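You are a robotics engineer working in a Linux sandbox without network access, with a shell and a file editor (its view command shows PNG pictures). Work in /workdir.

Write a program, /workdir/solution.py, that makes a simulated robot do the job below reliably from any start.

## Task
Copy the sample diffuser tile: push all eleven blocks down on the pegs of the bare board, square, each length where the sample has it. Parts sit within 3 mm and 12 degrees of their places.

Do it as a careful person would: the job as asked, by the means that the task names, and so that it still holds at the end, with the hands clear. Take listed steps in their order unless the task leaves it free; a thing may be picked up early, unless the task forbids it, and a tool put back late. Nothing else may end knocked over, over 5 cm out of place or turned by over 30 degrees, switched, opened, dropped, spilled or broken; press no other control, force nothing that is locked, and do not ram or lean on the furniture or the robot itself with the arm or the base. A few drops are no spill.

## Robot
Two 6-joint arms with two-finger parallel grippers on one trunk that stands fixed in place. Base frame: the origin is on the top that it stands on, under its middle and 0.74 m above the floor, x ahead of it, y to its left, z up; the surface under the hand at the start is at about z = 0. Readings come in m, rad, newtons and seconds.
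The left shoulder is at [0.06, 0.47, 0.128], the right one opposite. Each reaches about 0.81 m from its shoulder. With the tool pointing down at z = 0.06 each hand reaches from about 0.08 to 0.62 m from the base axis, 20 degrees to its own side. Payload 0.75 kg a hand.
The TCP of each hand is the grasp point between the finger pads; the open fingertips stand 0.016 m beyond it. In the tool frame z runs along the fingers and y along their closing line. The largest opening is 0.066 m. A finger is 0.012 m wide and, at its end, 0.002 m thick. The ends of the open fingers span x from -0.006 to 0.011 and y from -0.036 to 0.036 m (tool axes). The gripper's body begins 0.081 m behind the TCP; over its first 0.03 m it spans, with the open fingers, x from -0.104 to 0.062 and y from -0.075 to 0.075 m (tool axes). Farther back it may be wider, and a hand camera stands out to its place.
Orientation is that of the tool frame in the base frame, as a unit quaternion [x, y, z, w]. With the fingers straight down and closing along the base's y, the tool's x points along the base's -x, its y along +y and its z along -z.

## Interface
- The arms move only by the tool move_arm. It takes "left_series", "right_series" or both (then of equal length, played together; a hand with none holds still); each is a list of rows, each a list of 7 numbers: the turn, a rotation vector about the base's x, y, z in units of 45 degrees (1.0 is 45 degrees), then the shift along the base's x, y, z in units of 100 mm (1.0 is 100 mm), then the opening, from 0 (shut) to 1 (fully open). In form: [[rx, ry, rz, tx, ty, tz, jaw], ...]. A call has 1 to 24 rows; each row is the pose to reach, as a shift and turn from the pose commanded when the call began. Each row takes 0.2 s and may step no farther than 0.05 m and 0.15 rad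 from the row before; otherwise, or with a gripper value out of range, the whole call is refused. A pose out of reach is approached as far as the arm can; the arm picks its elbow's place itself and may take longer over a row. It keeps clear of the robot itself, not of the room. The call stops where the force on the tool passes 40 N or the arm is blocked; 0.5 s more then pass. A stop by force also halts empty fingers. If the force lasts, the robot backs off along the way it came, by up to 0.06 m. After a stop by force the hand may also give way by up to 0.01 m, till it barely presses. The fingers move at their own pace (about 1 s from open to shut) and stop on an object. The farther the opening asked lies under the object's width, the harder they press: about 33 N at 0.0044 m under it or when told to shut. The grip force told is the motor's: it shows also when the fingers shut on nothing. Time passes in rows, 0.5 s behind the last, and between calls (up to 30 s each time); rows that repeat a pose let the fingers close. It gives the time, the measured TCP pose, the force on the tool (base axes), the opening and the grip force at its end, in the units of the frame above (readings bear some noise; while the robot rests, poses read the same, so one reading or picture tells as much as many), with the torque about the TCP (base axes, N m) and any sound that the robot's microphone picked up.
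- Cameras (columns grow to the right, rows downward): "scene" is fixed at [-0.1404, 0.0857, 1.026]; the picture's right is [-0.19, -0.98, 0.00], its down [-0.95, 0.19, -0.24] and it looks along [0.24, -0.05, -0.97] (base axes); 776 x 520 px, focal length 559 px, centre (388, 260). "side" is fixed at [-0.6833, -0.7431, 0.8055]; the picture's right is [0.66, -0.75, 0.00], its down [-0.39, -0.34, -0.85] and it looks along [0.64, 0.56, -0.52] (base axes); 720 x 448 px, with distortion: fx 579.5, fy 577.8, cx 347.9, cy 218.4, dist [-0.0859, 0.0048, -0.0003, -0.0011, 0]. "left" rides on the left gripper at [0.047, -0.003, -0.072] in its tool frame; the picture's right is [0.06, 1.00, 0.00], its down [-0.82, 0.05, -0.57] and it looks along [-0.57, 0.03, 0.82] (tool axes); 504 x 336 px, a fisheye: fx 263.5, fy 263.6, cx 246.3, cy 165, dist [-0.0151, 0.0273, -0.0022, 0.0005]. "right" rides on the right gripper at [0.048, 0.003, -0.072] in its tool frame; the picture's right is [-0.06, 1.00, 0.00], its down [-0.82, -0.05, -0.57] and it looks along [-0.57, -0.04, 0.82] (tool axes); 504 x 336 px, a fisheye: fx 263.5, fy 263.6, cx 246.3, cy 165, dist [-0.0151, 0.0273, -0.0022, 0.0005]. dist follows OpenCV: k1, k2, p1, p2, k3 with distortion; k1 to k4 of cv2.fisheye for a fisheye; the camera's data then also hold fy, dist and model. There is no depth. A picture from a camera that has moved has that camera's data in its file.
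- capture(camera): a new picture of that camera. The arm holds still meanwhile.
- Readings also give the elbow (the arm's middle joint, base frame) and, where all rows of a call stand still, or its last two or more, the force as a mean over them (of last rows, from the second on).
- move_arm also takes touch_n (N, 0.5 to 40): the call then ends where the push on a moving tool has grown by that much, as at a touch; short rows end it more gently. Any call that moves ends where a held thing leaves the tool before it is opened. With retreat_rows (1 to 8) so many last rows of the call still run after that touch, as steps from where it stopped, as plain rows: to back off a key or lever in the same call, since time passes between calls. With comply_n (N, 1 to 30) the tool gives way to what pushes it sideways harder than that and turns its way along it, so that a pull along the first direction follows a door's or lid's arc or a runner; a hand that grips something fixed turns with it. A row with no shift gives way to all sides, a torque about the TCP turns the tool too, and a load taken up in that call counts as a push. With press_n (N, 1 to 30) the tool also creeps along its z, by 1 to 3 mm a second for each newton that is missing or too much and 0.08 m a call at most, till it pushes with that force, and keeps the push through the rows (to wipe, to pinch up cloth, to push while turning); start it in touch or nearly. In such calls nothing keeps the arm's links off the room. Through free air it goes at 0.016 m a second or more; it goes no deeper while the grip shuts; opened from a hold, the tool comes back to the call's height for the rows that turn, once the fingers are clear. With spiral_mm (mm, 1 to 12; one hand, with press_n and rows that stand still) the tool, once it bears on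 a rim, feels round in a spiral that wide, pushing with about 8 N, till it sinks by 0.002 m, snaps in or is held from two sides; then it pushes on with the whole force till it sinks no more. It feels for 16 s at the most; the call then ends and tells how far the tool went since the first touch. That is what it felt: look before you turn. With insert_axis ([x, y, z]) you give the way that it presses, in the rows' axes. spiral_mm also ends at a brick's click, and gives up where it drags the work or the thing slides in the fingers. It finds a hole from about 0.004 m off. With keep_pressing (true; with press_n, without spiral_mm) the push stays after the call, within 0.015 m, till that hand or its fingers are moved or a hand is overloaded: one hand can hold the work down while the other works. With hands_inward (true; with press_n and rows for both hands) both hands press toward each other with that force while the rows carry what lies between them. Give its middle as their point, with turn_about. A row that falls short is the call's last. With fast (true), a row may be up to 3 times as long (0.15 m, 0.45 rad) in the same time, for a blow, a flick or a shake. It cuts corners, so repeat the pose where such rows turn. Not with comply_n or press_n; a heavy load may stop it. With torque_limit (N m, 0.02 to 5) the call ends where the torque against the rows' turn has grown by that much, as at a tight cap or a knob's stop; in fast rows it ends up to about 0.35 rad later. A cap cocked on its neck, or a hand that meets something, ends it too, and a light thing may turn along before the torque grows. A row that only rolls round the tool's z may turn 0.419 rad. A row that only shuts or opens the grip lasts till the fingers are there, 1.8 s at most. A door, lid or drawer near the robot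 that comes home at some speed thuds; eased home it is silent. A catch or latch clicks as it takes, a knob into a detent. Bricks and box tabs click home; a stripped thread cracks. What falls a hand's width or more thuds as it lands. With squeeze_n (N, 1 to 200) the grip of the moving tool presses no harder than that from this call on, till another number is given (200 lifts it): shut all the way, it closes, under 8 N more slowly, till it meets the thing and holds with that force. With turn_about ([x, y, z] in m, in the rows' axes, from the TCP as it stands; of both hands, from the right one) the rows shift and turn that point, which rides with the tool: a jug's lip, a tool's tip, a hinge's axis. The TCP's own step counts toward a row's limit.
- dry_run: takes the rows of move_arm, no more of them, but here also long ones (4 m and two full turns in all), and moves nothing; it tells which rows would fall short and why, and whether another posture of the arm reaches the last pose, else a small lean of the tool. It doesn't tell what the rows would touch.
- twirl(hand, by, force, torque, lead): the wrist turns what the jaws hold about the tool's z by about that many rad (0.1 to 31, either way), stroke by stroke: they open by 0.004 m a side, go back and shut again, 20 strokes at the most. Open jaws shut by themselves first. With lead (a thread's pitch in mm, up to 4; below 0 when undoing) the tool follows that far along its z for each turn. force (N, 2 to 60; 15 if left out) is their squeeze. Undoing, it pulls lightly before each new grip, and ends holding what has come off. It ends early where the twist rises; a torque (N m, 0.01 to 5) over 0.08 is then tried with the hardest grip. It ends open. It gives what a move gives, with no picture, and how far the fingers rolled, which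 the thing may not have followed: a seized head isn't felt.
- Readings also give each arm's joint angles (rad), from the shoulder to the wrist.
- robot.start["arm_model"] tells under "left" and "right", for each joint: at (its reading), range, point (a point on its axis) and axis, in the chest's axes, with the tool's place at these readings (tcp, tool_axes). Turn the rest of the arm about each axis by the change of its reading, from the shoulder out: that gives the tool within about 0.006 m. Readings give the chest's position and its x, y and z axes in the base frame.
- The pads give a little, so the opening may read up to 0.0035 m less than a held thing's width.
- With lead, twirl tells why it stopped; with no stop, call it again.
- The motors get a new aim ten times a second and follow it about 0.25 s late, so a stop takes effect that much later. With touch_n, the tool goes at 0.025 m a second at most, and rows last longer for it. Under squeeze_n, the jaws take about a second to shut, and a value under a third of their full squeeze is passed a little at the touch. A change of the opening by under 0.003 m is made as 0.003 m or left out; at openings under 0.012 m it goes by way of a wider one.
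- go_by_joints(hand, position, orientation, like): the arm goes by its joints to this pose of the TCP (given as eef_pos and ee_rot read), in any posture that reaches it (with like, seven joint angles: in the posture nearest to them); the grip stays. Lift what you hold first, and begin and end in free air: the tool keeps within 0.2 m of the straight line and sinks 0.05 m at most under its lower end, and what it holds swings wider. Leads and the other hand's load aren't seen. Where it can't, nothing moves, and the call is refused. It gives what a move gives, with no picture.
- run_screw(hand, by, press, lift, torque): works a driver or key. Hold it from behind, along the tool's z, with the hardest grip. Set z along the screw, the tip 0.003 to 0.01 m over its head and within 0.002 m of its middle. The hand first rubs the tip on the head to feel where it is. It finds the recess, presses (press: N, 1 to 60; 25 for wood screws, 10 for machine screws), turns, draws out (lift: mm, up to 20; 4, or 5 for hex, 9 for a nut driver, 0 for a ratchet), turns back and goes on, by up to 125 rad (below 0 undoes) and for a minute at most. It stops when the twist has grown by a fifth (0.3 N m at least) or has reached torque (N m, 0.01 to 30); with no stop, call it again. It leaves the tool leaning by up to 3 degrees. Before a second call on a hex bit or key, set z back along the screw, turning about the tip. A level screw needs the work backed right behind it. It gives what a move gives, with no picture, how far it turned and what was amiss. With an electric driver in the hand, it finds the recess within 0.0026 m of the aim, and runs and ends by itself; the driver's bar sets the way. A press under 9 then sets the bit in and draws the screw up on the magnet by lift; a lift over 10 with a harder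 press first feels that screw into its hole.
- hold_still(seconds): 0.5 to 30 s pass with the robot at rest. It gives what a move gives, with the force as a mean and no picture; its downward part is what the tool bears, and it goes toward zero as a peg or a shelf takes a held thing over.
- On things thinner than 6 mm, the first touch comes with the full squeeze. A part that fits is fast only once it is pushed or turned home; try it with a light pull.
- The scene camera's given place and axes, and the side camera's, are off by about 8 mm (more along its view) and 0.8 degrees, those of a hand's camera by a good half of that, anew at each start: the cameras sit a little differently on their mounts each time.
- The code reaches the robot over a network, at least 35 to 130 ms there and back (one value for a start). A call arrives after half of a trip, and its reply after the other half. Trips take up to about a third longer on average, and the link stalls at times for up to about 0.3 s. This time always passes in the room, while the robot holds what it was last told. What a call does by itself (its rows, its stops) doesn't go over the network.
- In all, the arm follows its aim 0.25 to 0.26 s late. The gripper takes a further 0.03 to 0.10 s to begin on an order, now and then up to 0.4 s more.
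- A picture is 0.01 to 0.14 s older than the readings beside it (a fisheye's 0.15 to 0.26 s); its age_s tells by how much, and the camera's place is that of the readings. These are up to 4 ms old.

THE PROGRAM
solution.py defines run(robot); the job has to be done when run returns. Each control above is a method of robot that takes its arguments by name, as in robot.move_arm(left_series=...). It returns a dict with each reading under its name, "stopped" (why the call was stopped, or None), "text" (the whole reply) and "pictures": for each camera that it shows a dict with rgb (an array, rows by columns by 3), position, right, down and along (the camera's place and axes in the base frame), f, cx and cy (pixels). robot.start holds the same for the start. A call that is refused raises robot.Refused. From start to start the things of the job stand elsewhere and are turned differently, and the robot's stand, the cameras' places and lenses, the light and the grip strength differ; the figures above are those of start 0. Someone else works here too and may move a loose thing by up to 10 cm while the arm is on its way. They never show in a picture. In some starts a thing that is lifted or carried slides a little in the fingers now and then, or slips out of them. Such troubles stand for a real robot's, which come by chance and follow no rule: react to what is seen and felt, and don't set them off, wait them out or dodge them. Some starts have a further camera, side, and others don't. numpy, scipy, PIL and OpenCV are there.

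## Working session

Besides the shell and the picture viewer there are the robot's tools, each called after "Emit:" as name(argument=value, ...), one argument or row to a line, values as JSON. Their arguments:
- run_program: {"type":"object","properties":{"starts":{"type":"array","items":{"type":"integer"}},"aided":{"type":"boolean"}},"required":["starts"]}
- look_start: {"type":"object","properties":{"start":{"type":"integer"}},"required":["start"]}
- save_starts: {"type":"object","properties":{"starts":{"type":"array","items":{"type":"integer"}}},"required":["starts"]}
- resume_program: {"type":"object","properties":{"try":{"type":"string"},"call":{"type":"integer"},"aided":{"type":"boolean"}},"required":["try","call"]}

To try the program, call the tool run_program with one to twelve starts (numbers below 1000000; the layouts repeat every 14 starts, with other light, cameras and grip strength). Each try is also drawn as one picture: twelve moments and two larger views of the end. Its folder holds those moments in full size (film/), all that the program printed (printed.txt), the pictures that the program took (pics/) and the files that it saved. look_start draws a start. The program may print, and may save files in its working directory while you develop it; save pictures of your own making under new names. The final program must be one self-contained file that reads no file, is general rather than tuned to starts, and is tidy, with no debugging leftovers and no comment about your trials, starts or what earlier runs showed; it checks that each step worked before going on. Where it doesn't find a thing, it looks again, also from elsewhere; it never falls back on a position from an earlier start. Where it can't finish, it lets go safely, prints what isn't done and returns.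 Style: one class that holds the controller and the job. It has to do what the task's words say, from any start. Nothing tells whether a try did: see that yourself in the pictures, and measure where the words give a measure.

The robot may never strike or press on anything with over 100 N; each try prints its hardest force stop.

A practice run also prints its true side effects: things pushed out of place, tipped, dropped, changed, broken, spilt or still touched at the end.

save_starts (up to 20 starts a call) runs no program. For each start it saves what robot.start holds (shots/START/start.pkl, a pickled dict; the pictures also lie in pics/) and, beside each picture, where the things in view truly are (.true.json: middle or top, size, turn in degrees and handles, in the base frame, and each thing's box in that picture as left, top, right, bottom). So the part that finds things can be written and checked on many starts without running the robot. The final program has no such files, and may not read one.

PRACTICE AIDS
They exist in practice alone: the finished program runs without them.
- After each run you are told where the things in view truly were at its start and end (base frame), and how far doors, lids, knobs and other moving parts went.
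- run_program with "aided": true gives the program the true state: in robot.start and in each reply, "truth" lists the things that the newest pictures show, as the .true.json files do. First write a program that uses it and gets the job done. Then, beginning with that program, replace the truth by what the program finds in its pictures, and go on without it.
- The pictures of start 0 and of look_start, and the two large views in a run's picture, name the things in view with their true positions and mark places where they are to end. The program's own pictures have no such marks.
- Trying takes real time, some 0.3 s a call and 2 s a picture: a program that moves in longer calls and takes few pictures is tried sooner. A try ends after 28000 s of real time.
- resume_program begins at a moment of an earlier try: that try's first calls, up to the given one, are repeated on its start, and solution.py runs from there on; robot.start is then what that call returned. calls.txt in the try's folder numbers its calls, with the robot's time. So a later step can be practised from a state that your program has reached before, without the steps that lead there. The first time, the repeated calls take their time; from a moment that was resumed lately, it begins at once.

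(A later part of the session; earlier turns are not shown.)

Emit:
run_program(
  starts=[14,1],
  aided=true,
)

```text
start 14: the program ran to its end; ended at 459 s after 423 calls; force stops 0; side effects: none; picture: runs/020_start14/film.png
truly, at the start (base frame, m): pegged diffuser board middle [0.162, -0.006, 0.015], turned -65.0 degrees; medium diffuser block middle [0.02, 0.186, 0.028], turned -102.0 degrees; short diffuser block middle [0.089, -0.236, 0.015], turned -75.0 degrees; long diffuser block middle [0.25, -0.155, 0.04], turned -76.0 degrees; short diffuser block middle [0.128, 0.216, 0.015], turned -99.0 degrees; short diffuser block middle [0.175, -0.326, 0.015], turned -75.0 degrees; extra long diffuser block middle [0.026, 0.094, 0.053], turned -103.0 degrees; long diffuser block middle [0.211, 0.199, 0.04], turned -89.0 degrees; long diffuser block middle [0.003, -0.237, 0.04], turned -72.0 degrees; short diffuser block middle [0.238, 0.269, 0.015], turned -118.0 degrees; extra long diffuser block middle [0.111, -0.159, 0.053], turned -73.0 degrees; medium diffuser block middle [0.206, -0.226, 0.028], turned -109.0 degrees; sample diffuser tile middle [0.391, -0.04, 0.062], turned -83.0 degrees; sample sign middle [0.441, -0.312, 0.107], turned -100.0 degrees; offcuts carton middle [0.5, 0.408, 0.06], turned -86.0 degrees
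truly, at the end (base frame, m): pegged diffuser board middle [0.167, -0.002, 0.015], turned -67.0 degrees; medium diffuser block middle [0.11, 0.035, 0.046], turned 24.0 degrees; short diffuser block middle [0.125, 0.001, 0.033], turned 24.0 degrees; long diffuser block middle [0.14, -0.034, 0.058], turned -67.0 degrees; short diffuser block middle [0.194, 0.03, 0.033], turned -66.0 degrees; short diffuser block middle [0.145, 0.05, 0.033], turned -66.0 degrees; extra long diffuser block middle [0.21, -0.005, 0.071], turned -157.0 degrees; long diffuser block middle [0.179, 0.066, 0.058], turned -67.0 degrees; long diffuser block middle [0.189, -0.054, 0.058], turned -156.0 degrees; short diffuser block middle [0.155, -0.07, 0.033], turned -66.0 degrees; extra long diffuser block middle [0.16, 0.016, 0.071], turned -67.0 degrees; medium diffuser block middle [0.225, -0.039, 0.046], turned -67.0 degrees; sample sign middle [0.441, -0.312, 0.107], turned -100.0 degrees; offcuts carton middle [0.5, 0.408, 0.06], turned -86.0 degrees

start 1: the program ran to its end; ended at 607 s after 576 calls; force stops 0; side effects: df block is still touched; picture: runs/020_start1/film.png
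truly, at the start (base frame, m): pegged diffuser board middle [0.159, -0.03, 0.015], turned -79.0 degrees; medium diffuser block middle [-0.033, 0.087, 0.028], turned -63.0 degrees; short diffuser block middle [0.164, -0.324, 0.015], turned -87.0 degrees; long diffuser block middle [0.177, -0.219, 0.04], turned -110.0 degrees; short diffuser block middle [0.044, 0.186, 0.015], turned -78.0 degrees; short diffuser block middle [0.236, -0.308, 0.015], turned -94.0 degrees; extra long diffuser block middle [0.143, 0.123, 0.053], turned -77.0 degrees; long diffuser block middle [0.163, 0.215, 0.04], turned -113.0 degrees; long diffuser block middle [0.025, -0.155, 0.04], turned -63.0 degrees; short diffuser block middle [0.295, 0.224, 0.015], turned -78.0 degrees; extra long diffuser block middle [0.337, -0.122, 0.053], turned -61.0 degrees; medium diffuser block middle [0.085, -0.231, 0.028], turned -122.0 degrees; sample diffuser tile middle [0.402, 0.076, 0.062], turned -82.0 degrees; sample sign middle [0.395, -0.314, 0.107], turned -57.0 degrees; offcuts carton middle [0.5, 0.408, 0.06], turned -86.0 degrees
truly, at the end (base frame, m): pegged diffuser board middle [0.185, -0.161, 0.015], turned -98.0 degrees; medium diffuser block middle [0.154, -0.099, 0.046], turned -97.0 degrees; short diffuser block middle [0.139, -0.212, 0.033], turned -98.0 degrees; long diffuser block middle [0.177, -0.218, 0.058], turned 179.0 degrees; short diffuser block middle [0.225, -0.147, 0.033], turned -97.0 degrees; short diffuser block middle [0.15, -0.137, 0.033], turned 82.0 degrees; extra long diffuser block middle [0.188, -0.142, 0.071], turned -98.0 degrees; long diffuser block middle [0.23, -0.109, 0.058], turned 173.0 degrees; long diffuser block middle [0.145, -0.174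, 0.058], turned -7.0 degrees; short diffuser block middle [0.192, -0.104, 0.033], turned -97.0 degrees; extra long diffuser block middle [0.241, -0.469, 0.22], turned 180.0 degrees; medium diffuser block middle [0.216, -0.222, 0.046], turned -83.0 degrees; sample sign middle [0.395, -0.314, 0.107], turned -57.0 degrees; offcuts carton middle [0.5, 0.408, 0.06], turned -86.0 degrees
Trouble: the beige block is not where it was
Trouble: the board is not where it was
Trouble: the board is not where it was
Trouble: the board is not where it was
Trouble: the board is not where it was
Trouble: the board is not where it was
```

```bash
cd /workdir; grep -n "Trouble\|seated\|== move\|STOP\|REFUSED\|stock\|went" runs/020_start1/trace.txt | cut -c1-170; echo; grep -c . runs/020_start14/trace.txt;  grep -n "Trouble\|seated\|== move\|STOP\|REFUSED\|stock\|went\|dry" runs/020_start14/trace.txt | cut -c1-170
```

```text
1:5 stock [('br', 140, 111, 52), ('br', 336, -133, 52), ('te', 24, -169, 40), ('be', 235, -321, 15), ('be', 164, -338, 15), ('te', 159, 202, 40), ('te', 177, -231, 40), (
5:== move left beige [ 47.18 187.03] cell 4 cost 2.1 pitch 0 1.0s
8:16 stock [('br', 148, 125, 53), ('br', 345, -120, 52), ('te', 31, -154, 40), ('be', 243, -307, 15), ('be', 171, -325, 15), ('te', 167, 218, 40), ('te', 185, -219, 40), 
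9:Trouble: the beige block is not where it was
10:18 stock [('br', 148, 125, 53), ('br', 344, -120, 52), ('te', 31, -156, 40), ('be', 243, -308, 15), ('be', 171, -325, 15), ('te', 166, 218, 40), ('te', 184, -219, 40),
11:== move left beige [ 99.42 266.26] cell 1 cost 2.0 pitch 0 1.0s
25:37 STOPPED stopped in row 3 (left hand): it sank and bears again, or is held from two sides; the commanded pose is now the measured one
26:37 move_arm ['the left tool went since the first touch: [0.0003, -0.0023, -0.0111]']
31:45 seated 1 seen 0.86 friction [  0.67 -23.19 -10.24  -1.46  -0.39  -1.81   4.78  12.86   8.32   1.49   2.64   3.66]
32:== move left beige [298.85 227.43] cell 4 cost 2.1 pitch 0 0.8s
60:78 STOPPED stopped in row 3 (left hand): it sank and bears again, or is held from two sides; the commanded pose is now the measured one
61:78 move_arm ['the left tool went since the first touch: [0.0, -0.0008, -0.0107]']
66:86 seated 4 seen 0.78 friction [ -0.21 -17.08  -8.81   1.73  -0.3    5.2    4.68  11.95   8.48   1.48   2.56   3.61]
67:== move right beige [ 170.99 -317.34] cell 11 cost 2.2 pitch 0 0.5s
82:109 seated 11 seen 0.88 friction [ -2.88 -15.75  -9.19  -1.72   0.92  -5.45   4.77   7.3    8.35   1.52   2.1    4.14]
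83:== move right beige [ 242.72 -296.87] cell 9 cost 5.1 pitch 12 0.3s
105:137 STOPPED stopped in row 3 (right hand): it sank and bears again, or is held from two sides; the commanded pose is now the measured one
106:137 move_arm ['the right tool went since the first touch: [0.0029, -0.0017, -0.0126]']
111:145 seated 9 seen 0.97 friction [  1.06 -23.1   -7.65   2.11  -1.12   2.65   4.83   7.83   7.18   1.44   1.92   4.45]
112:== move right orange [  87.35 -223.94] cell 3 cost 0.2 pitch 0 0.6s
127:167 seated 3 seen 0.99 friction [ -1.09 -16.55 -10.54  -3.3    1.22   0.18   5.28   8.16   8.06   1.64   1.92   4.47]
129:== move left orange [-29.6   87.23] cell 8 cost 8.4 pitch 24 0.5s
156:203 move_arm ['the left tool went since the first touch: [-0.0006, 0.0028, -0.0004]']
161:211 seated 8 seen 0.94 friction [  4.41 -22.25 -12.1    1.55   0.97   6.43   5.49  11.59   8.98   1.62   2.48   4.62]
162:== move left teal [163.17 225.2 ] cell 0 cost 0.2 pitch 0 0.8s
186:246 seated 0 seen 0.99 friction [  2.21 -25.87  -2.79  -0.91  -4.97   1.58   5.49  11.02   8.31   1.62   2.03   4.86]
187:== move right teal [ 184.31 -209.49] cell 7 cost 0.2 pitch 0 0.5s
214:281 seated 7 seen 1.00 friction [  0.07 -17.01 -11.22   1.91  -0.15   0.55   5.34   8.68   7.89   1.84   2.08   4.76]
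215:== move right teal [  29.47 -148.97] cell 10 cost 0.3 pitch 0 0.3s
242:315 seated 10 seen 1.00 friction [  2.48 -10.52 -15.59   2.79  -0.76   5.52   4.85   8.65   7.97   1.73   2.07   4.5 ]
243:== move left brown [142.17 129.99] cell 5 cost 0.1 pitch 0 0.5s
278:358 seated 5 seen 0.95 friction [ -0.42 -23.77  -4.03   1.9   -5.5    2.06   5.19  11.35   8.43   1.78   2.14   4.93]
279:== move right brown [ 341.45 -112.5 ] cell 2 cost 0.4 pitch 0 0.3s
310:Trouble: the board is not where it was
312:404 stock [('br', 342, -113, 52)]
313:== move right brown [ 341.55 -112.99] cell 2 cost 0.4 pitch 0 0.3s
335:Trouble: the board is not where it was
337:438 stock [('br', 342, -112, 52)]
338:== move right brown [ 342.1  -112.42] cell 2 cost 0.4 pitch 0 0.3s
364:Trouble: the board is not where it was
366:476 stock [('br', 342, -113, 52)]
367:== move right brown [ 341.91 -112.59] cell 2 cost 0.5 pitch 0 0.3s
413:Trouble: the board is not where it was
415:535 stock [('br', 342, -113, 52)]
416:== move right brown [ 342.   -112.82] cell 2 cost 0.5 pitch 0 0.3s
452:Trouble: the board is not where it was

337
1:5 stock [('br', 119, -151, 52), ('be', 142, 222, 15), ('or', 215, -219, 27), ('be', 182, -318, 15), ('te', 223, 204, 40), ('te', 258, -149, 40), ('te', 11, -227, 40), (
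5:== move left beige [129.03 216.88] cell 1 cost 2.1 pitch 0 1.0s
19:30 move_arm ['the left tool went since the first touch: [0.0016, -0.0024, -0.0021]']
24:38 seated 1 seen 0.75 friction [ -3.14 -22.91  -6.54   0.77   1.03  -2.68   3.92  13.06   9.91   1.53   2.46   3.43]
25:== move left beige [241.04 269.63] cell 11 cost 2.3 pitch 0 0.8s
42:62 seated 11 seen 0.95 friction [ -1.09 -20.64 -10.48  -0.48  -3.26  -1.82   4.21  11.6    9.43   1.53   2.37   4.89]
43:== move right beige [ 168.4  -325.03] cell 4 cost 2.3 pitch 0 0.5s
65:90 STOPPED stopped in row 3 (right hand): it sank and bears again, or is held from two sides; the commanded pose is now the measured one
66:90 move_arm ['the right tool went since the first touch: [0.0004, 0.0008, -0.0106]']
71:98 seated 4 seen 0.97 friction [ -2.43 -17.8  -13.41   0.16   1.21  -3.52   3.73  13.63   9.79   1.44   2.8    3.38]
72:== move right beige [  83.35 -232.02] cell 9 cost 5.2 pitch 24 0.3s
94:130 seated 9 seen 0.70 friction [  1.59 -24.7   -5.77   1.72  -0.47  -1.16   4.67  10.32   8.9    0.6    2.6    1.94]
95:131 dry_run ['right hand would fall short: row 1, 2, 3, 4, 5, 6, 7, 8, 9, 10, 11, 12, 13, 14, 15, 16, 17, 18, 19, 20, 21, 22, 23, 24 (row 1: joint 6 at its end (1 i']
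96:132 dry_run ['right hand would fall short: row 1, 2, 3, 4, 5, 6, 7, 8, 9, 10, 11, 12, 13, 14, 15, 16, 17, 18, 19, 20, 21, 22, 23 (row 1: joint 6 at its end (1 is at']
97:133 dry_run ['right hand would fall short: row 1, 2, 3, 4, 5, 6, 7, 8, 9, 10, 11, 12, 13, 14, 15, 16, 17, 18, 19, 20, 21, 22, 23 (row 1: joint 6 at its end (1 is at']
98:== move right orange [ 202.1  -226.87] cell 3 cost 0.2 pitch 0 1.1s
114:155 STOPPED stopped in row 3 (right hand): it sank and bears again, or is held from two sides; the commanded pose is now the measured one
115:155 move_arm ['the right tool went since the first touch: [-0.0007, -0.001, -0.0116]']
120:163 seated 3 seen 0.99 friction [  1.63 -22.03  -8.34   4.07  -1.87  -5.01   5.26  10.73   8.69   0.74   2.98   2.42]
121:== move left orange [ 19.02 188.69] cell 8 cost 1.4 pitch 0 0.5s
143:194 seated 8 seen 0.99 friction [ -2.06 -16.05  -9.85  -1.55  -0.97   2.1    4.31  10.21  11.     1.53   2.64   4.77]
144:== move left teal [211.04 199.96] cell 0 cost 0.1 pitch 0 0.8s
163:220 seated 0 seen 0.99 friction [ -0.93 -18.81  -4.68  -2.01  -6.45   4.74   4.3    9.75  10.52   1.53   2.08   4.66]
164:== move right teal [  -4.94 -235.17] cell 7 cost 0.2 pitch 0 0.6s
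194:256 move_arm ['the right tool went since the first touch: [-0.0007, 0.0037, -0.0004]']
199:264 seated 7 seen 0.98 friction [ -0.85 -16.75 -11.31  -0.3   -0.01  -2.5    5.29  10.73   8.41   0.78   2.69   3.33]
200:== move right teal [ 245.71 -158.78] cell 10 cost 0.3 pitch 0 0.3s
233:304 seated 10 seen 0.90 friction [ -5.99 -22.56  -3.33   1.84  -3.87  -3.27   5.65  10.89   8.39   0.72   2.57   3.77]
234:== move right brown [ 105.31 -161.  ] cell 5 cost 0.2 pitch 0 0.5s
284:362 seated 5 seen 0.91 friction [ -0.93 -21.68  -2.61   0.06  -7.33  -2.3    5.74  10.9    8.95   0.67   2.76   3.66]
285:== move left brown [21.67 93.  ] cell 2 cost 5.2 pitch 0 0.3s
331:414 STOPPED stopped in row 3 (left hand): it sank and bears again, or is held from two sides; the commanded pose is now the measured one
332:414 move_arm ['the left tool went since the first touch: [0.0003, 0.0018, -0.0123]']
337:422 seated 2 seen 0.98 friction [  3.65 -19.23 -17.18  -0.24   4.38   2.97   4.24   9.97  10.48   1.34   2.2    4.68]
```

View /workdir/runs/020_start1/film.png

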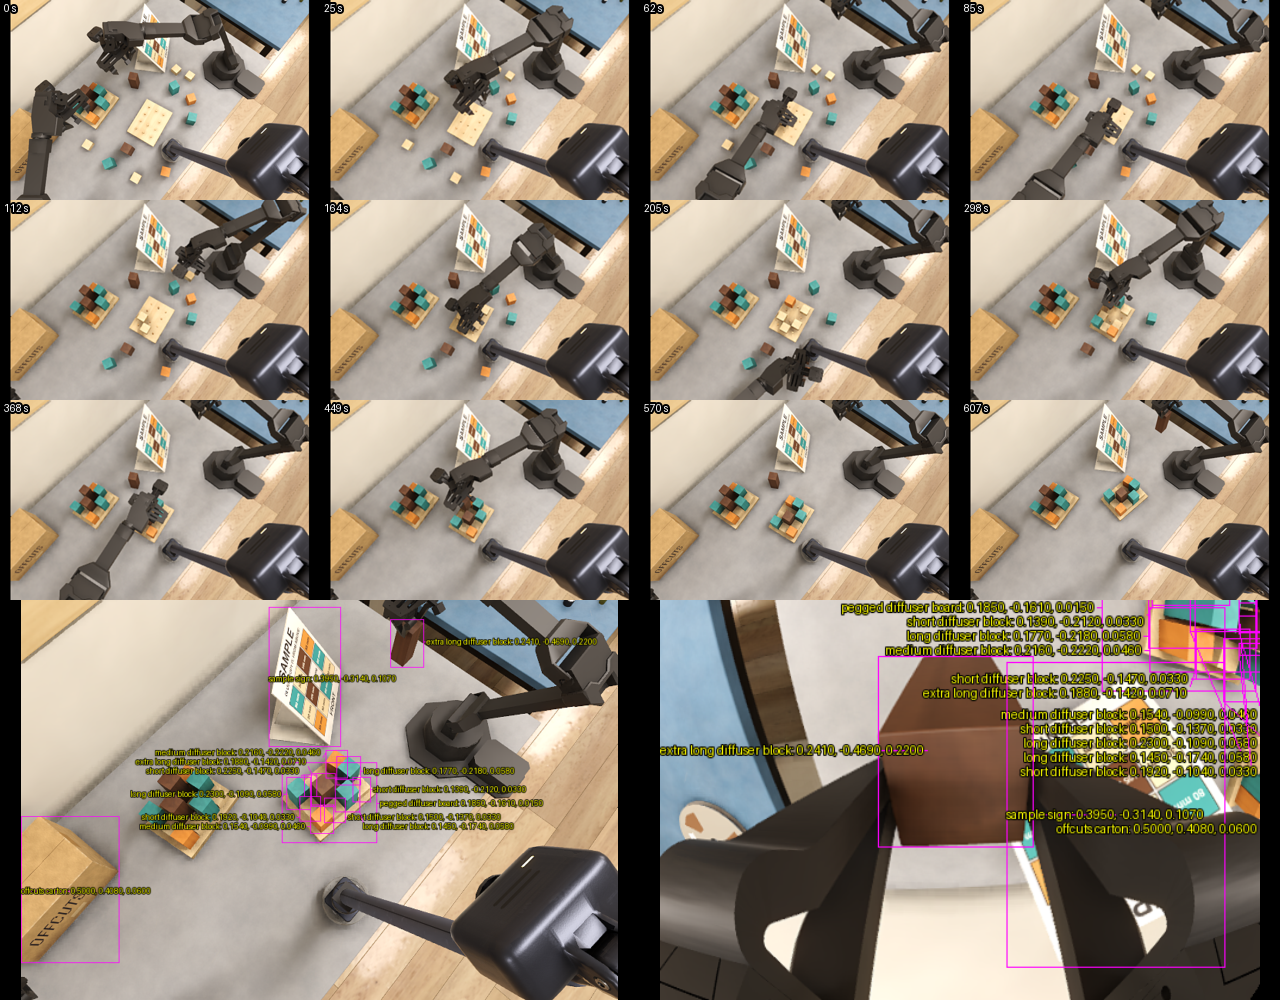

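```bash
cd /workdir; sed -n '279,312p;440,460p' runs/020_start1/trace.txt | cut -c1-175
```

```text
== move right brown [ 341.45 -112.5 ] cell 2 cost 0.4 pitch 0 0.3s
362 r m 0.96/444 b0.96 E [5.9 3.5 1.3 0.5 1.5 1.7] pick err [ 4.22  1.69 66.4  -0.31  0.23  0.99] seen 0.99 F [-3. -3. -1.] 0.1s
364 r m 0.95/495 b0.99 E [6.3 4.1 2.  0.6 1.4 1.7] pick err [ 0.42  1.25 28.94  0.28 -0.17 -0.17] seen 0.97 F [ 0. -1.  1.] 0.1s
366 r m 0.96/452 b0.96 E [5.8 3.4 1.5 0.4 1.6 1.6] pick err [ 0.48  0.85  1.66 -0.09 -0.06  0.06] seen 0.98 F [1. 1. 1.] 0.1s
368 r m 0.95/452 b0.95 E [6.1 3.6 1.7 0.4 1.6 1.6] pick err [ 0.43  0.75  1.37 -0.09 -0.03  0.02] seen 0.97 F [-0. -0.  1.] 0.1s
369 gripped 0.035 33.0
371 r m 0.90/227 b0.62 E [0.9 3.6 0.2 0.3 1.5 2. ] off [-1.62  5.36] z 124.4 tilt 0.8 yaw 0.7 | held 0.99 foot [  1.16   0.01 101.1 ] F [-0. -4. -2.] 0.1s
    steer 1.0 -1.0 z 108.0
373 r m 0.93/245 b0.81 E [-0.3  3.8  0.5  0.4  1.2  1.9] off [-1.66 -1.04] z 105.7 tilt 0.4 yaw -0.1 | held 0.99 foot [  1.11   0.01 101.14] F [2. 3. 1.] 0.1s
    steer 1.0 -1.0 z 107.5
375 r m 0.95/241 b0.69 E [-1.   3.1 -0.   0.1  1.2  2. ] off [ 0.43 -0.82] z 109.2 tilt 0.8 yaw 0.0 | held 0.99 foot [  1.12   0.02 101.13] F [ 1.  2. -1.] 0.1s
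    steer 1.0 -1.0 z 100.0
377 r m 0.95/244 b0.88 E [-0.7  3.8  0.1  0.4  1.1  1.9] off [ 3.4  -0.41] z 104.8 tilt 0.8 yaw 0.0 | held 0.99 foot [  1.14   0.02 101.13] F [-1. -0.  0.] 0.1s
    steer 1.0 -1.0 z 107.5
379 r m 0.95/242 b0.82 E [-0.7  3.8  0.1  0.4  1.2  2. ] off [ 1.85 -0.71] z 108.3 tilt 0.7 yaw 0.0 | held 0.99 foot [  1.11   0.02 101.12] F [1. 2. 0.] 0.1s
    steer 1.0 -1.0 z 100.0
381 r m 0.93/252 b0.88 E [-0.6  4.   0.3  0.5  1.3  1.9] off [ 0.53 -2.13] z 101.1 tilt 0.8 yaw 0.1 | held 0.99 foot [  1.1   -0.01 101.15] F [-2. -3. -1.] 0.1s
    steer 1.0 -0.0 z 87.1
383 r m 0.96/264 b1.00 E [-0.8  3.5  0.2  0.5  1.3  1.9] off [ 0.85 -1.55] z 85.4 tilt 0.8 yaw -0.2 | held 1.00 foot [  1.13  -0.01 101.15] F [1. 3. 0.] 0.1s
    steer 1.0 -0.0 z 82.5
385 r m 0.94/265 b0.88 E [-0.8  3.4  0.   0.4  1.3  1.9] off [ 1.32 -0.76] z 84.3 tilt 0.8 yaw -0.1 | held 0.99 foot [  1.13  -0.01 101.16] F [ 0. -2. -0.] 0.1s
    steer 1.0 -0.0 z 75.0
387 r m 0.95/275 b0.81 E [-0.6  3.7  0.9  0.4  1.3  1.8] off [ 1.09 -0.21] z 74.8 tilt 0.8 yaw 0.3 | held 0.99 foot [  1.15  -0.03 101.15] F [-0.  1.  1.] 0.1s
    steer 1.0 -0.0 z 60.8
389 r m 0.95/285 b0.38 E [-0.8  3.8  0.6  0.3  1.3  1.8] off [ 0.95 -1.31] z 59.5 tilt 0.5 yaw -0.1 | held 1.00 foot [  1.14  -0.02 101.14] F [2. 4. 0.] 0.1s
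    steer 1.0 -0.0 z 57.5
391 r m 0.94/286 b0.44 E [-0.7  3.4  0.4  0.3  1.2  1.7] off [ 0.15 -2.02] z 56.3 tilt 0.5 yaw 0.3 | held 0.99 foot [  1.17  -0.03 101.13] F [-1. -0. -0.] 0.1s
    steer 1.0 -0.0 z 57.5
393 r m 0.93/287 b0.38 E [-0.5  3.7  0.8  0.4  1.2  1.7] off [1.86 0.53] z 57.0 tilt 0.4 yaw 0.2 | held 1.00 foot [  1.15  -0.05 101.13] F [ 1.  3. -1.] 0.1s
    steer 1.0 -0.0 z 50.0
395 r m 0.92/290 b0.31 E [-0.7  4.3  1.8  0.8  1.2  1.8] off [2.18 1.6 ] z 53.2 tilt 0.2 yaw -0.1 | held 1.00 foot [  1.13   0.   101.12] F [-0. -1. -2.] 0.1s
Trouble: the board is not where it was
398 r m 0.95/231 b0.96 E [5.5 4.2 1.  0.2 1.5 1.6] off [121.08 -83.33] z -1.8 tilt 0.3 yaw 18.7 | held 0.90 foot [  1.17  -0.11 101.22] F [-2. -1. -0.] 0.1s
404 stock [('br', 342, -113, 52)]
    steer 1.0 -0.0 z 37.7
565 r m 0.92/302 b0.44 E [0.1 3.6 0.5 0.3 1.2 1.5] off [-0.01 -1.53] z 37.8 tilt 0.5 yaw 0.2 | held 0.97 foot [  0.75   0.27 100.64] F [1. 4. 0.] 0.1s
    steer 1.0 -0.0 z 33.0
567 r m 0.92/309 b0.50 E [-0.   3.4  0.7  0.2  1.3  1.5] off [ 0.33 -2.4 ] z 32.4 tilt 0.9 yaw 0.3 | held 0.99 foot [  0.73   0.18 100.66] F [-0.  0. -0.] 0.1s
    steer 1.0 -0.0 z 32.5
569 r m 0.90/309 b0.38 E [0.1 3.5 0.6 0.2 1.3 1.5] off [0.54 1.09] z 31.3 tilt 0.3 yaw 0.0 | held 1.00 foot [  0.74   0.25 100.64] F [1. 1. 0.] 0.1s
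    steer 1.0 -0.0 z 25.0
571 r m 0.91/322 b0.44 E [-0.1  3.7  1.1  0.3  1.3  1.4] off [ 1.03 -0.43] z 26.7 tilt 0.8 yaw 0.1 | held 0.97 foot [  0.7    0.38 100.63] F [ 0. -2. -1.] 0.1s
    steer -0.0 -0.0 z 15.0
573 r m 0.92/342 b0.44 E [-0.1  3.9  1.2  0.3  1.3  1.4] off [ 0.   -1.69] z 14.3 tilt 1.0 yaw 0.0 | held 0.92 foot [  0.7    0.22 100.62] F [ 0.  1. -0.] 0.1s
    steer -0.0 -0.0 z 14.5
575 r m 0.94/337 b0.31 E [0.4 3.5 0.7 0.2 1.3 1.4] off [-0.23 -1.77] z 13.7 tilt 1.0 yaw 0.1 | held 0.96 foot [  0.68   0.3  100.62] F [1. 0. 0.] 0.1s
Trouble: the board is not where it was
```

```bash
cd /workdir; sed -n '234,284p' runs/020_start14/trace.txt | cut -c1-170; sed -n '95p' runs/020_start14/trace.txt
```

```text
== move right brown [ 105.31 -161.  ] cell 5 cost 0.2 pitch 0 0.5s
307 r m 0.90/669 b0.94 E [  8.3 -12.1  -1.   -2.3  -3.7   2.8] pick err [ 2.47 -3.04 71.38  0.67  0.31 -0.48] seen 0.99 F [2. 3. 0.] 0.1s
309 r m 0.90/633 b0.92 E [  7.8 -11.8  -0.2  -2.   -3.6   3.4] pick err [-1.45 -1.11 28.66 -0.35  0.05  0.18] seen 0.98 F [-0. -0.  1.] 0.1s
311 r m 0.91/599 b0.95 E [  6.8 -11.2   0.7  -2.   -3.4   3.7] pick err [-0.23 -1.48 -2.7  -0.1   0.03  0.24] seen 0.98 F [0. 1. 1.] 0.1s
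313 r m 0.89/620 b0.93 E [  6.6 -11.9  -1.   -2.2  -3.4   3.7] pick err [ 0.24 -0.46  1.44  1.1  -0.24 -0.12] seen 0.99 F [-0.  2.  0.] 0.1s
314 gripped 0.0351 32.5
316 r m 0.91/176 b0.96 E [  6.2 -10.1  -0.8  -2.2  -3.6   1. ] off [-2.29 -7.4 ] z 95.9 tilt 0.9 yaw -0.1 | held 0.84 foot [  1.72   1.4  102.98] F [-2. -4. -3.] 0.1s
    steer -0.0 -0.0 z 83.0
318 r m 0.89/203 b0.93 E [  6.  -10.6  -1.7  -2.3  -3.7   1.1] off [0.65 1.09] z 84.0 tilt 0.9 yaw 0.1 | held 0.87 foot [  1.76   1.41 102.97] F [-2. -4. -1.] 0.1s
    steer -0.0 -0.0 z 82.5
320 r m 0.88/201 b0.93 E [  6.1 -10.3  -1.6  -2.3  -3.6   1.1] off [0.84 1.4 ] z 84.1 tilt 0.9 yaw 0.1 | held 0.88 foot [  1.75   1.39 102.99] F [-1. -4. -2.] 0.1s
    steer -0.0 -0.0 z 82.5
322 r m 0.89/207 b0.89 E [  6.1 -10.3  -1.5  -2.2  -3.6   1.1] off [1.3  2.29] z 83.2 tilt 0.8 yaw 0.0 | held 0.85 foot [  1.76   1.37 102.99] F [-0. -3. -3.] 0.1s
    steer -0.0 -0.0 z 82.5
324 r m 0.88/204 b0.91 E [  5.5 -10.2  -0.6  -2.   -3.6   1.2] off [1.37 2.64] z 84.0 tilt 0.7 yaw 0.1 | held 0.87 foot [  1.75   1.35 103.  ] F [ 2.  3. -0.] 0.1s
    steer -0.0 -0.0 z 82.5
326 r m 0.90/205 b0.95 E [  5.6 -10.3  -1.5  -2.2  -3.5   1.1] off [1.29 2.45] z 83.5 tilt 0.8 yaw 0.0 | held 0.87 foot [  1.78   1.34 102.99] F [1. 4. 0.] 0.1s
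    steer -0.0 -0.0 z 82.5
328 r m 0.91/204 b0.91 E [  5.6 -10.1  -1.2  -2.2  -3.5   1.1] off [1.16 2.51] z 83.5 tilt 0.8 yaw 0.1 | held 0.86 foot [  1.74   1.36 103.03] F [2. 3. 0.] 0.1s
    steer -0.0 -0.0 z 82.5
330 r m 0.88/203 b0.91 E [ 5.6 -9.9 -0.6 -2.1 -3.6  1.2] off [1.7  0.72] z 82.9 tilt 0.8 yaw 0.0 | held 0.84 foot [  1.67   1.34 102.98] F [ 2.  4. -0.] 0.1s
    steer -0.0 -0.0 z 82.5
332 r m 0.92/186 b0.96 E [  6.3 -10.3  -0.9  -2.2  -3.5   1.1] off [-1.69 -4.12] z 81.4 tilt 1.9 yaw 0.0 | held 0.84 foot [  1.76   1.38 102.99] F [ 1.  1. -2.] 0.1s
    steer -0.0 -0.0 z 82.5
334 r m 0.92/196 b0.96 E [  6.5 -10.1  -0.8  -2.2  -3.6   1.1] off [-1.16 -1.44] z 81.6 tilt 1.5 yaw 0.1 | held 0.84 foot [  1.76   1.32 103.01] F [ 1.  1. -1.] 0.1s
    steer -0.0 -0.0 z 82.5
336 r m 0.91/202 b0.98 E [  6.1 -10.   -0.7  -2.1  -3.5   1.1] off [2.12 3.5 ] z 85.0 tilt 0.5 yaw 0.1 | held 0.86 foot [  1.77   1.34 103.02] F [ 1.  0. -2.] 0.1s
    steer -0.0 -0.0 z 82.5
338 r m 0.90/202 b0.96 E [  6.4 -10.   -0.1  -2.   -3.6   1.1] off [0.49 1.28] z 84.2 tilt 0.8 yaw 0.1 | held 0.87 foot [  1.74   1.34 103.  ] F [2. 4. 0.] 0.1s
    steer -0.0 -0.0 z 75.0
340 r m 0.90/209 b0.96 E [  6.  -10.1  -0.6  -2.1  -3.5   1.3] off [-0.04  0.67] z 72.4 tilt 0.6 yaw 0.2 | held 0.84 foot [  1.75   1.34 102.99] F [1. 5. 0.] 0.1s
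    steer -0.0 -0.0 z 58.4
342 r m 0.92/219 b0.96 E [  6.3 -10.3   0.1  -2.1  -3.6   1.5] off [1.55 1.28] z 62.2 tilt 0.3 yaw 0.2 | held 0.87 foot [  1.73   1.31 102.92] F [ 0.  4. -0.] 0.1s
    steer -0.0 -0.0 z 58.0
344 r m 0.88/223 b0.92 E [  6.2 -10.4  -0.8  -2.2  -3.6   1.5] off [1.57 1.39] z 58.3 tilt 0.4 yaw 0.1 | held 0.87 foot [  1.83   1.33 102.91] F [-1.  1. -0.] 0.1s
    steer -0.0 -0.0 z 57.5
346 r m 0.90/219 b0.98 E [  6.2 -10.2  -0.3  -2.1  -3.6   1.5] off [-0.66  0.03] z 55.9 tilt 1.0 yaw 0.1 | held 0.87 foot [  1.82   1.24 102.88] F [-0. -1. -0.] 0.1s
    steer -0.0 -0.0 z 50.0
348 r m 0.91/224 b0.94 E [  6.  -10.6  -1.1  -2.2  -3.6   1.6] off [0.18 1.4 ] z 51.1 tilt 1.0 yaw 0.2 | held 0.88 foot [  1.83   1.27 102.88] F [ 0. -0.  1.] 0.1s
    steer -0.0 -0.0 z 37.1
350 r m 0.89/228 b0.94 E [  5.7 -10.5  -1.   -2.2  -3.5   2. ] off [-0.17 -0.19] z 35.5 tilt 0.4 yaw 0.3 | held 0.89 foot [  1.96   1.19 102.82] F [ 0.  4. -0.] 0.1s
    steer -0.0 -0.0 z 25.0
352 r m 0.90/228 b0.96 E [  6.5 -10.4  -0.7  -2.1  -3.6   2. ] off [-0.05 -1.02] z 27.1 tilt 1.0 yaw -0.2 | held 0.81 foot [  1.99   1.22 102.82] F [0. 0. 1.] 0.1s
    steer -0.0 -0.0 z 15.0
354 r m 0.81/251 b0.93 E [  6.1 -10.7  -0.2  -2.3  -3.6   2.2] off [-0.6  -1.02] z 11.5 tilt 1.4 yaw -0.1 | held 0.81 foot [  1.81   1.41 102.9 ] F [0. 2. 2.] 0.1s
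    steer -0.0 -0.0 z 14.5
356 r m 0.83/260 b0.93 E [  6.2 -10.2  -1.7  -2.2  -3.5   2.2] off [-0.35  0.39] z 9.8 tilt 1.1 yaw -0.0 | held 0.85 foot [  1.67   1.37 102.84] F [ 1.  4. -1.] 0.1s
    steer -0.3 0.4 z -12.0
358 r m 0.87/274 b0.93 E [  5.7 -10.   -1.4  -2.3  -3.6   2.5] off [-0.05  0.65] z -0.1 tilt 0.2 yaw 0.1 | held 0.86 foot [  2.47   1.46 102.75] F [0. 0. 6.] 0.1s
362 r m 0.92/456 b0.96 E [ 6.2 -9.7 -2.4 -2.3 -3.7  1.5]  F [ 0. -1. -1.] 0.1s
362 seated 5 seen 0.91 friction [ -0.93 -21.68  -2.61   0.06  -7.33  -2.3    5.74  10.9    8.95   0.67   2.76   3.66]
131 dry_run ['right hand would fall short: row 1, 2, 3, 4, 5, 6, 7, 8, 9, 10, 11, 12, 13, 14, 15, 16, 17, 18, 19, 20, 21, 22, 23, 24 (row 1: joint 6 at its end (1 i']
```

```bash
cd /workdir/dev; cat > t26.py <<'EOF'
from lib import *
D=pickle.load(open('../runs/020_start14/log.pkl','rb'));L=D['log']
print=builtins.print
print(np.array(L[0][2]['arm_model']['right']['range']).T)
for n in list(range(104,134)):
    name,kw,r=L[n]
    if name!='capture': print(n,name,np.array(r.get('right_joint angles',[0])), [l for l in r['text'].split('\n') if 'joint' in l and 'angles' not in l][:2] if n in (105,115,131) else '')
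EOF
python3 t26.py | cut -c1-900; sed -n 72,94p ../runs/020_start14/trace.txt | cut -c1-150
```

```text
[[-3.05 -1.82  0.    0.03 -3.05 -1.83 -3.05]
 [ 3.05  1.22  0.    3.11  3.05  2.2   3.05]]
104 move_arm [ 1.26 -0.33  0.    2.73  0.62  0.4  -1.  ] 
106 move_arm [ 1.25 -0.34  0.    2.73  0.6   0.4  -0.99] 
108 move_arm [ 1.27 -0.35  0.    2.74  0.57  0.4  -0.94] 
110 move_arm [ 1.27 -0.34  0.    2.74  0.61  0.39 -0.99] 
112 move_arm [ 1.27 -0.33  0.    2.74  0.62  0.39 -1.  ] 
113 move_arm [ 1.26  0.61  0.    1.19  0.41  1.6  -2.29] 
115 move_arm [ 1.28  0.6   0.    1.26  0.4   1.53 -2.3 ] ["right joints allow a turn about the tool's z of: [5.236, -0.698]"]
117 move_arm [ 1.28  0.62  0.    1.27  0.39  1.5  -2.31] 
119 move_arm [ 1.28  0.62  0.    1.27  0.39  1.5  -2.31] 
121 move_arm [ 1.28  0.63  0.    1.27  0.39  1.49 -2.31] 
123 move_arm [ 1.28  0.64  0.    1.27  0.39  1.48 -2.31] 
125 move_arm [ 1.28  0.65  0.    1.27  0.4   1.47 -2.32] 
127 go_by_joints [ 1.28  0.65  0.    1.27  0.4   1.47 -2.32] 
128 move_arm [ 1.28  0.65  0.    1.27  0.4   1.47 -2.32] 
129 move_arm [ 1.28  0.6   0.    1.19  0.39  1.59 -2.29] 
131 dry_run [0] ['right hand would fall short: row 1, 2, 3, 4, 5, 6, 7, 8, 9, 10, 11, 12, 13, 14, 15, 16, 17, 18, 19, 20, 21, 22, 23, 24 (row 1: joint 6 at its end (1 is at the shoulder); short by 0.385 m and 2.077 rad; another posture of the arm reaches the last pose)']
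132 dry_run [0] 
133 dry_run [0] 
== move right beige [  83.35 -232.02] cell 9 cost 5.2 pitch 24 0.3s
101 r m 0.91/752 b0.88 E [ 0.2 -7.6 -6.5 -2.5 -3.   3.9] pick err [10.08  1.76 72.88  1.59 -1.31 -0.22] seen 1.00 F [0. 1. 1.] 0.1s
103 r m 0.90/589 b0.25 E [-1.7 -7.1 -5.2 -2.1 -2.3  4.8] pick err [-1.62 -1.65 26.63 -0.93  0.43  0.57] seen 0.97 F [ 1. -1.  0.] 0.1s
105 r m 0.90/476 b0.25 E [-5.9 -6.9 -4.6 -1.9 -1.5  5.6] pick err [-2.16 -0.17 -0.9  -0.23  0.56  0.53] seen 0.98 F [0. 0. 1.] 0.1s
107 r m 0.88/496 b0.00 E [-5.  -6.9 -5.6 -1.9 -1.9  5.3] pick err [ 3.03  0.49  1.16  0.47 -0.38 -0.25] seen 0.98 F [ 0.  2. -1.] 0.1s
109 r m 0.89/482 b0.00 E [-4.6 -7.9 -5.8 -2.2 -1.8  5.4] pick err [ 0.71 -2.85  0.43 -0.39 -0.37 -0.25] seen 0.98 F [ 0. -0.  0.] 0.1s
111 r m 0.88/489 b0.25 E [-4.9 -7.1 -4.6 -1.9 -1.9  5.4] pick err [-1.13 -0.07  0.33  0.28  0.16 -0.05] seen 0.98 F [ 1. -1.  1.] 0.1s
112 gripped 0.0354 32.4
114 r m 0.83/488 b1.00 E [ 6.8 -1.1 -5.8 -2.6 -3.1  2.7] off [ 7.37 -2.06] z 47.9 tilt 1.1 yaw -0.2 | held 0.98 foot [ 6.03 -0.13 24.29] F [-1. -2. -0
    steer -1.0 -1.0 z 33.0
116 r m 0.83/473 b0.99 E [ 7.2 -1.8 -6.2 -2.5 -3.   3. ] off [-1.84 -2.59] z 26.7 tilt 0.4 yaw 0.1 | held 0.90 foot [ 6.04 -0.09 24.43] F [ 2.  4. -0.
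    steer -0.0 -0.0 z 15.0
118 r m 0.83/464 b1.00 E [ 6.9 -1.9 -5.9 -2.5 -3.   3.1] off [ 0.97 -1.1 ] z 15.7 tilt 0.2 yaw 0.2 | held 0.84 foot [ 5.96 -0.12 24.52] F [-0. -0.  1.
    steer -0.0 -0.0 z 14.5
120 r m 0.82/463 b1.00 E [ 6.6 -1.9 -6.5 -2.5 -3.   3.1] off [ 0.59 -1.  ] z 14.6 tilt 0.2 yaw 0.2 | held 0.85 foot [ 5.97 -0.12 24.51] F [ 0. -0.  0.
    steer -0.0 -0.0 z 7.0
122 r m 0.81/457 b0.99 E [ 6.8 -1.4 -3.8 -2.3 -3.1  3.2] off [-0.05  0.15] z 10.7 tilt 0.2 yaw 0.3 | held 0.63 foot [ 6.05 -0.15 24.43] F [-0. -2.  0.
    steer -0.0 -0.0 z 7.0
124 r m 0.82/451 b0.95 E [ 8.  -2.9 -5.6 -2.4 -3.1  3.1] off [-0.12  0.77] z 7.1 tilt 0.2 yaw 0.3 | held 0.58 foot [ 6.05 -0.18 24.4 ] F [-0. -1.  1.]
    steer -0.1 0.8 z -12.0
126 r m 0.79/439 b0.85 E [ 7.9 -4.  -6.4 -2.5 -3.3  3.2] off [-0.18  0.75] z -0.3 tilt 0.2 yaw 0.3 | held 0.49 foot [ 6.05 -0.18 24.4 ] F [-0. -6. 14.
130 r m 0.84/598 b0.99 E [ 7.7 -2.5 -6.3 -2.6 -3.2  2.7]  F [-0.  1. -2.] 0.1s
130 seated 9 seen 0.70 friction [  1.59 -24.7   -5.77   1.72  -0.47  -1.16   4.67  10.32   8.9    0.6    2.6    1.94]
```

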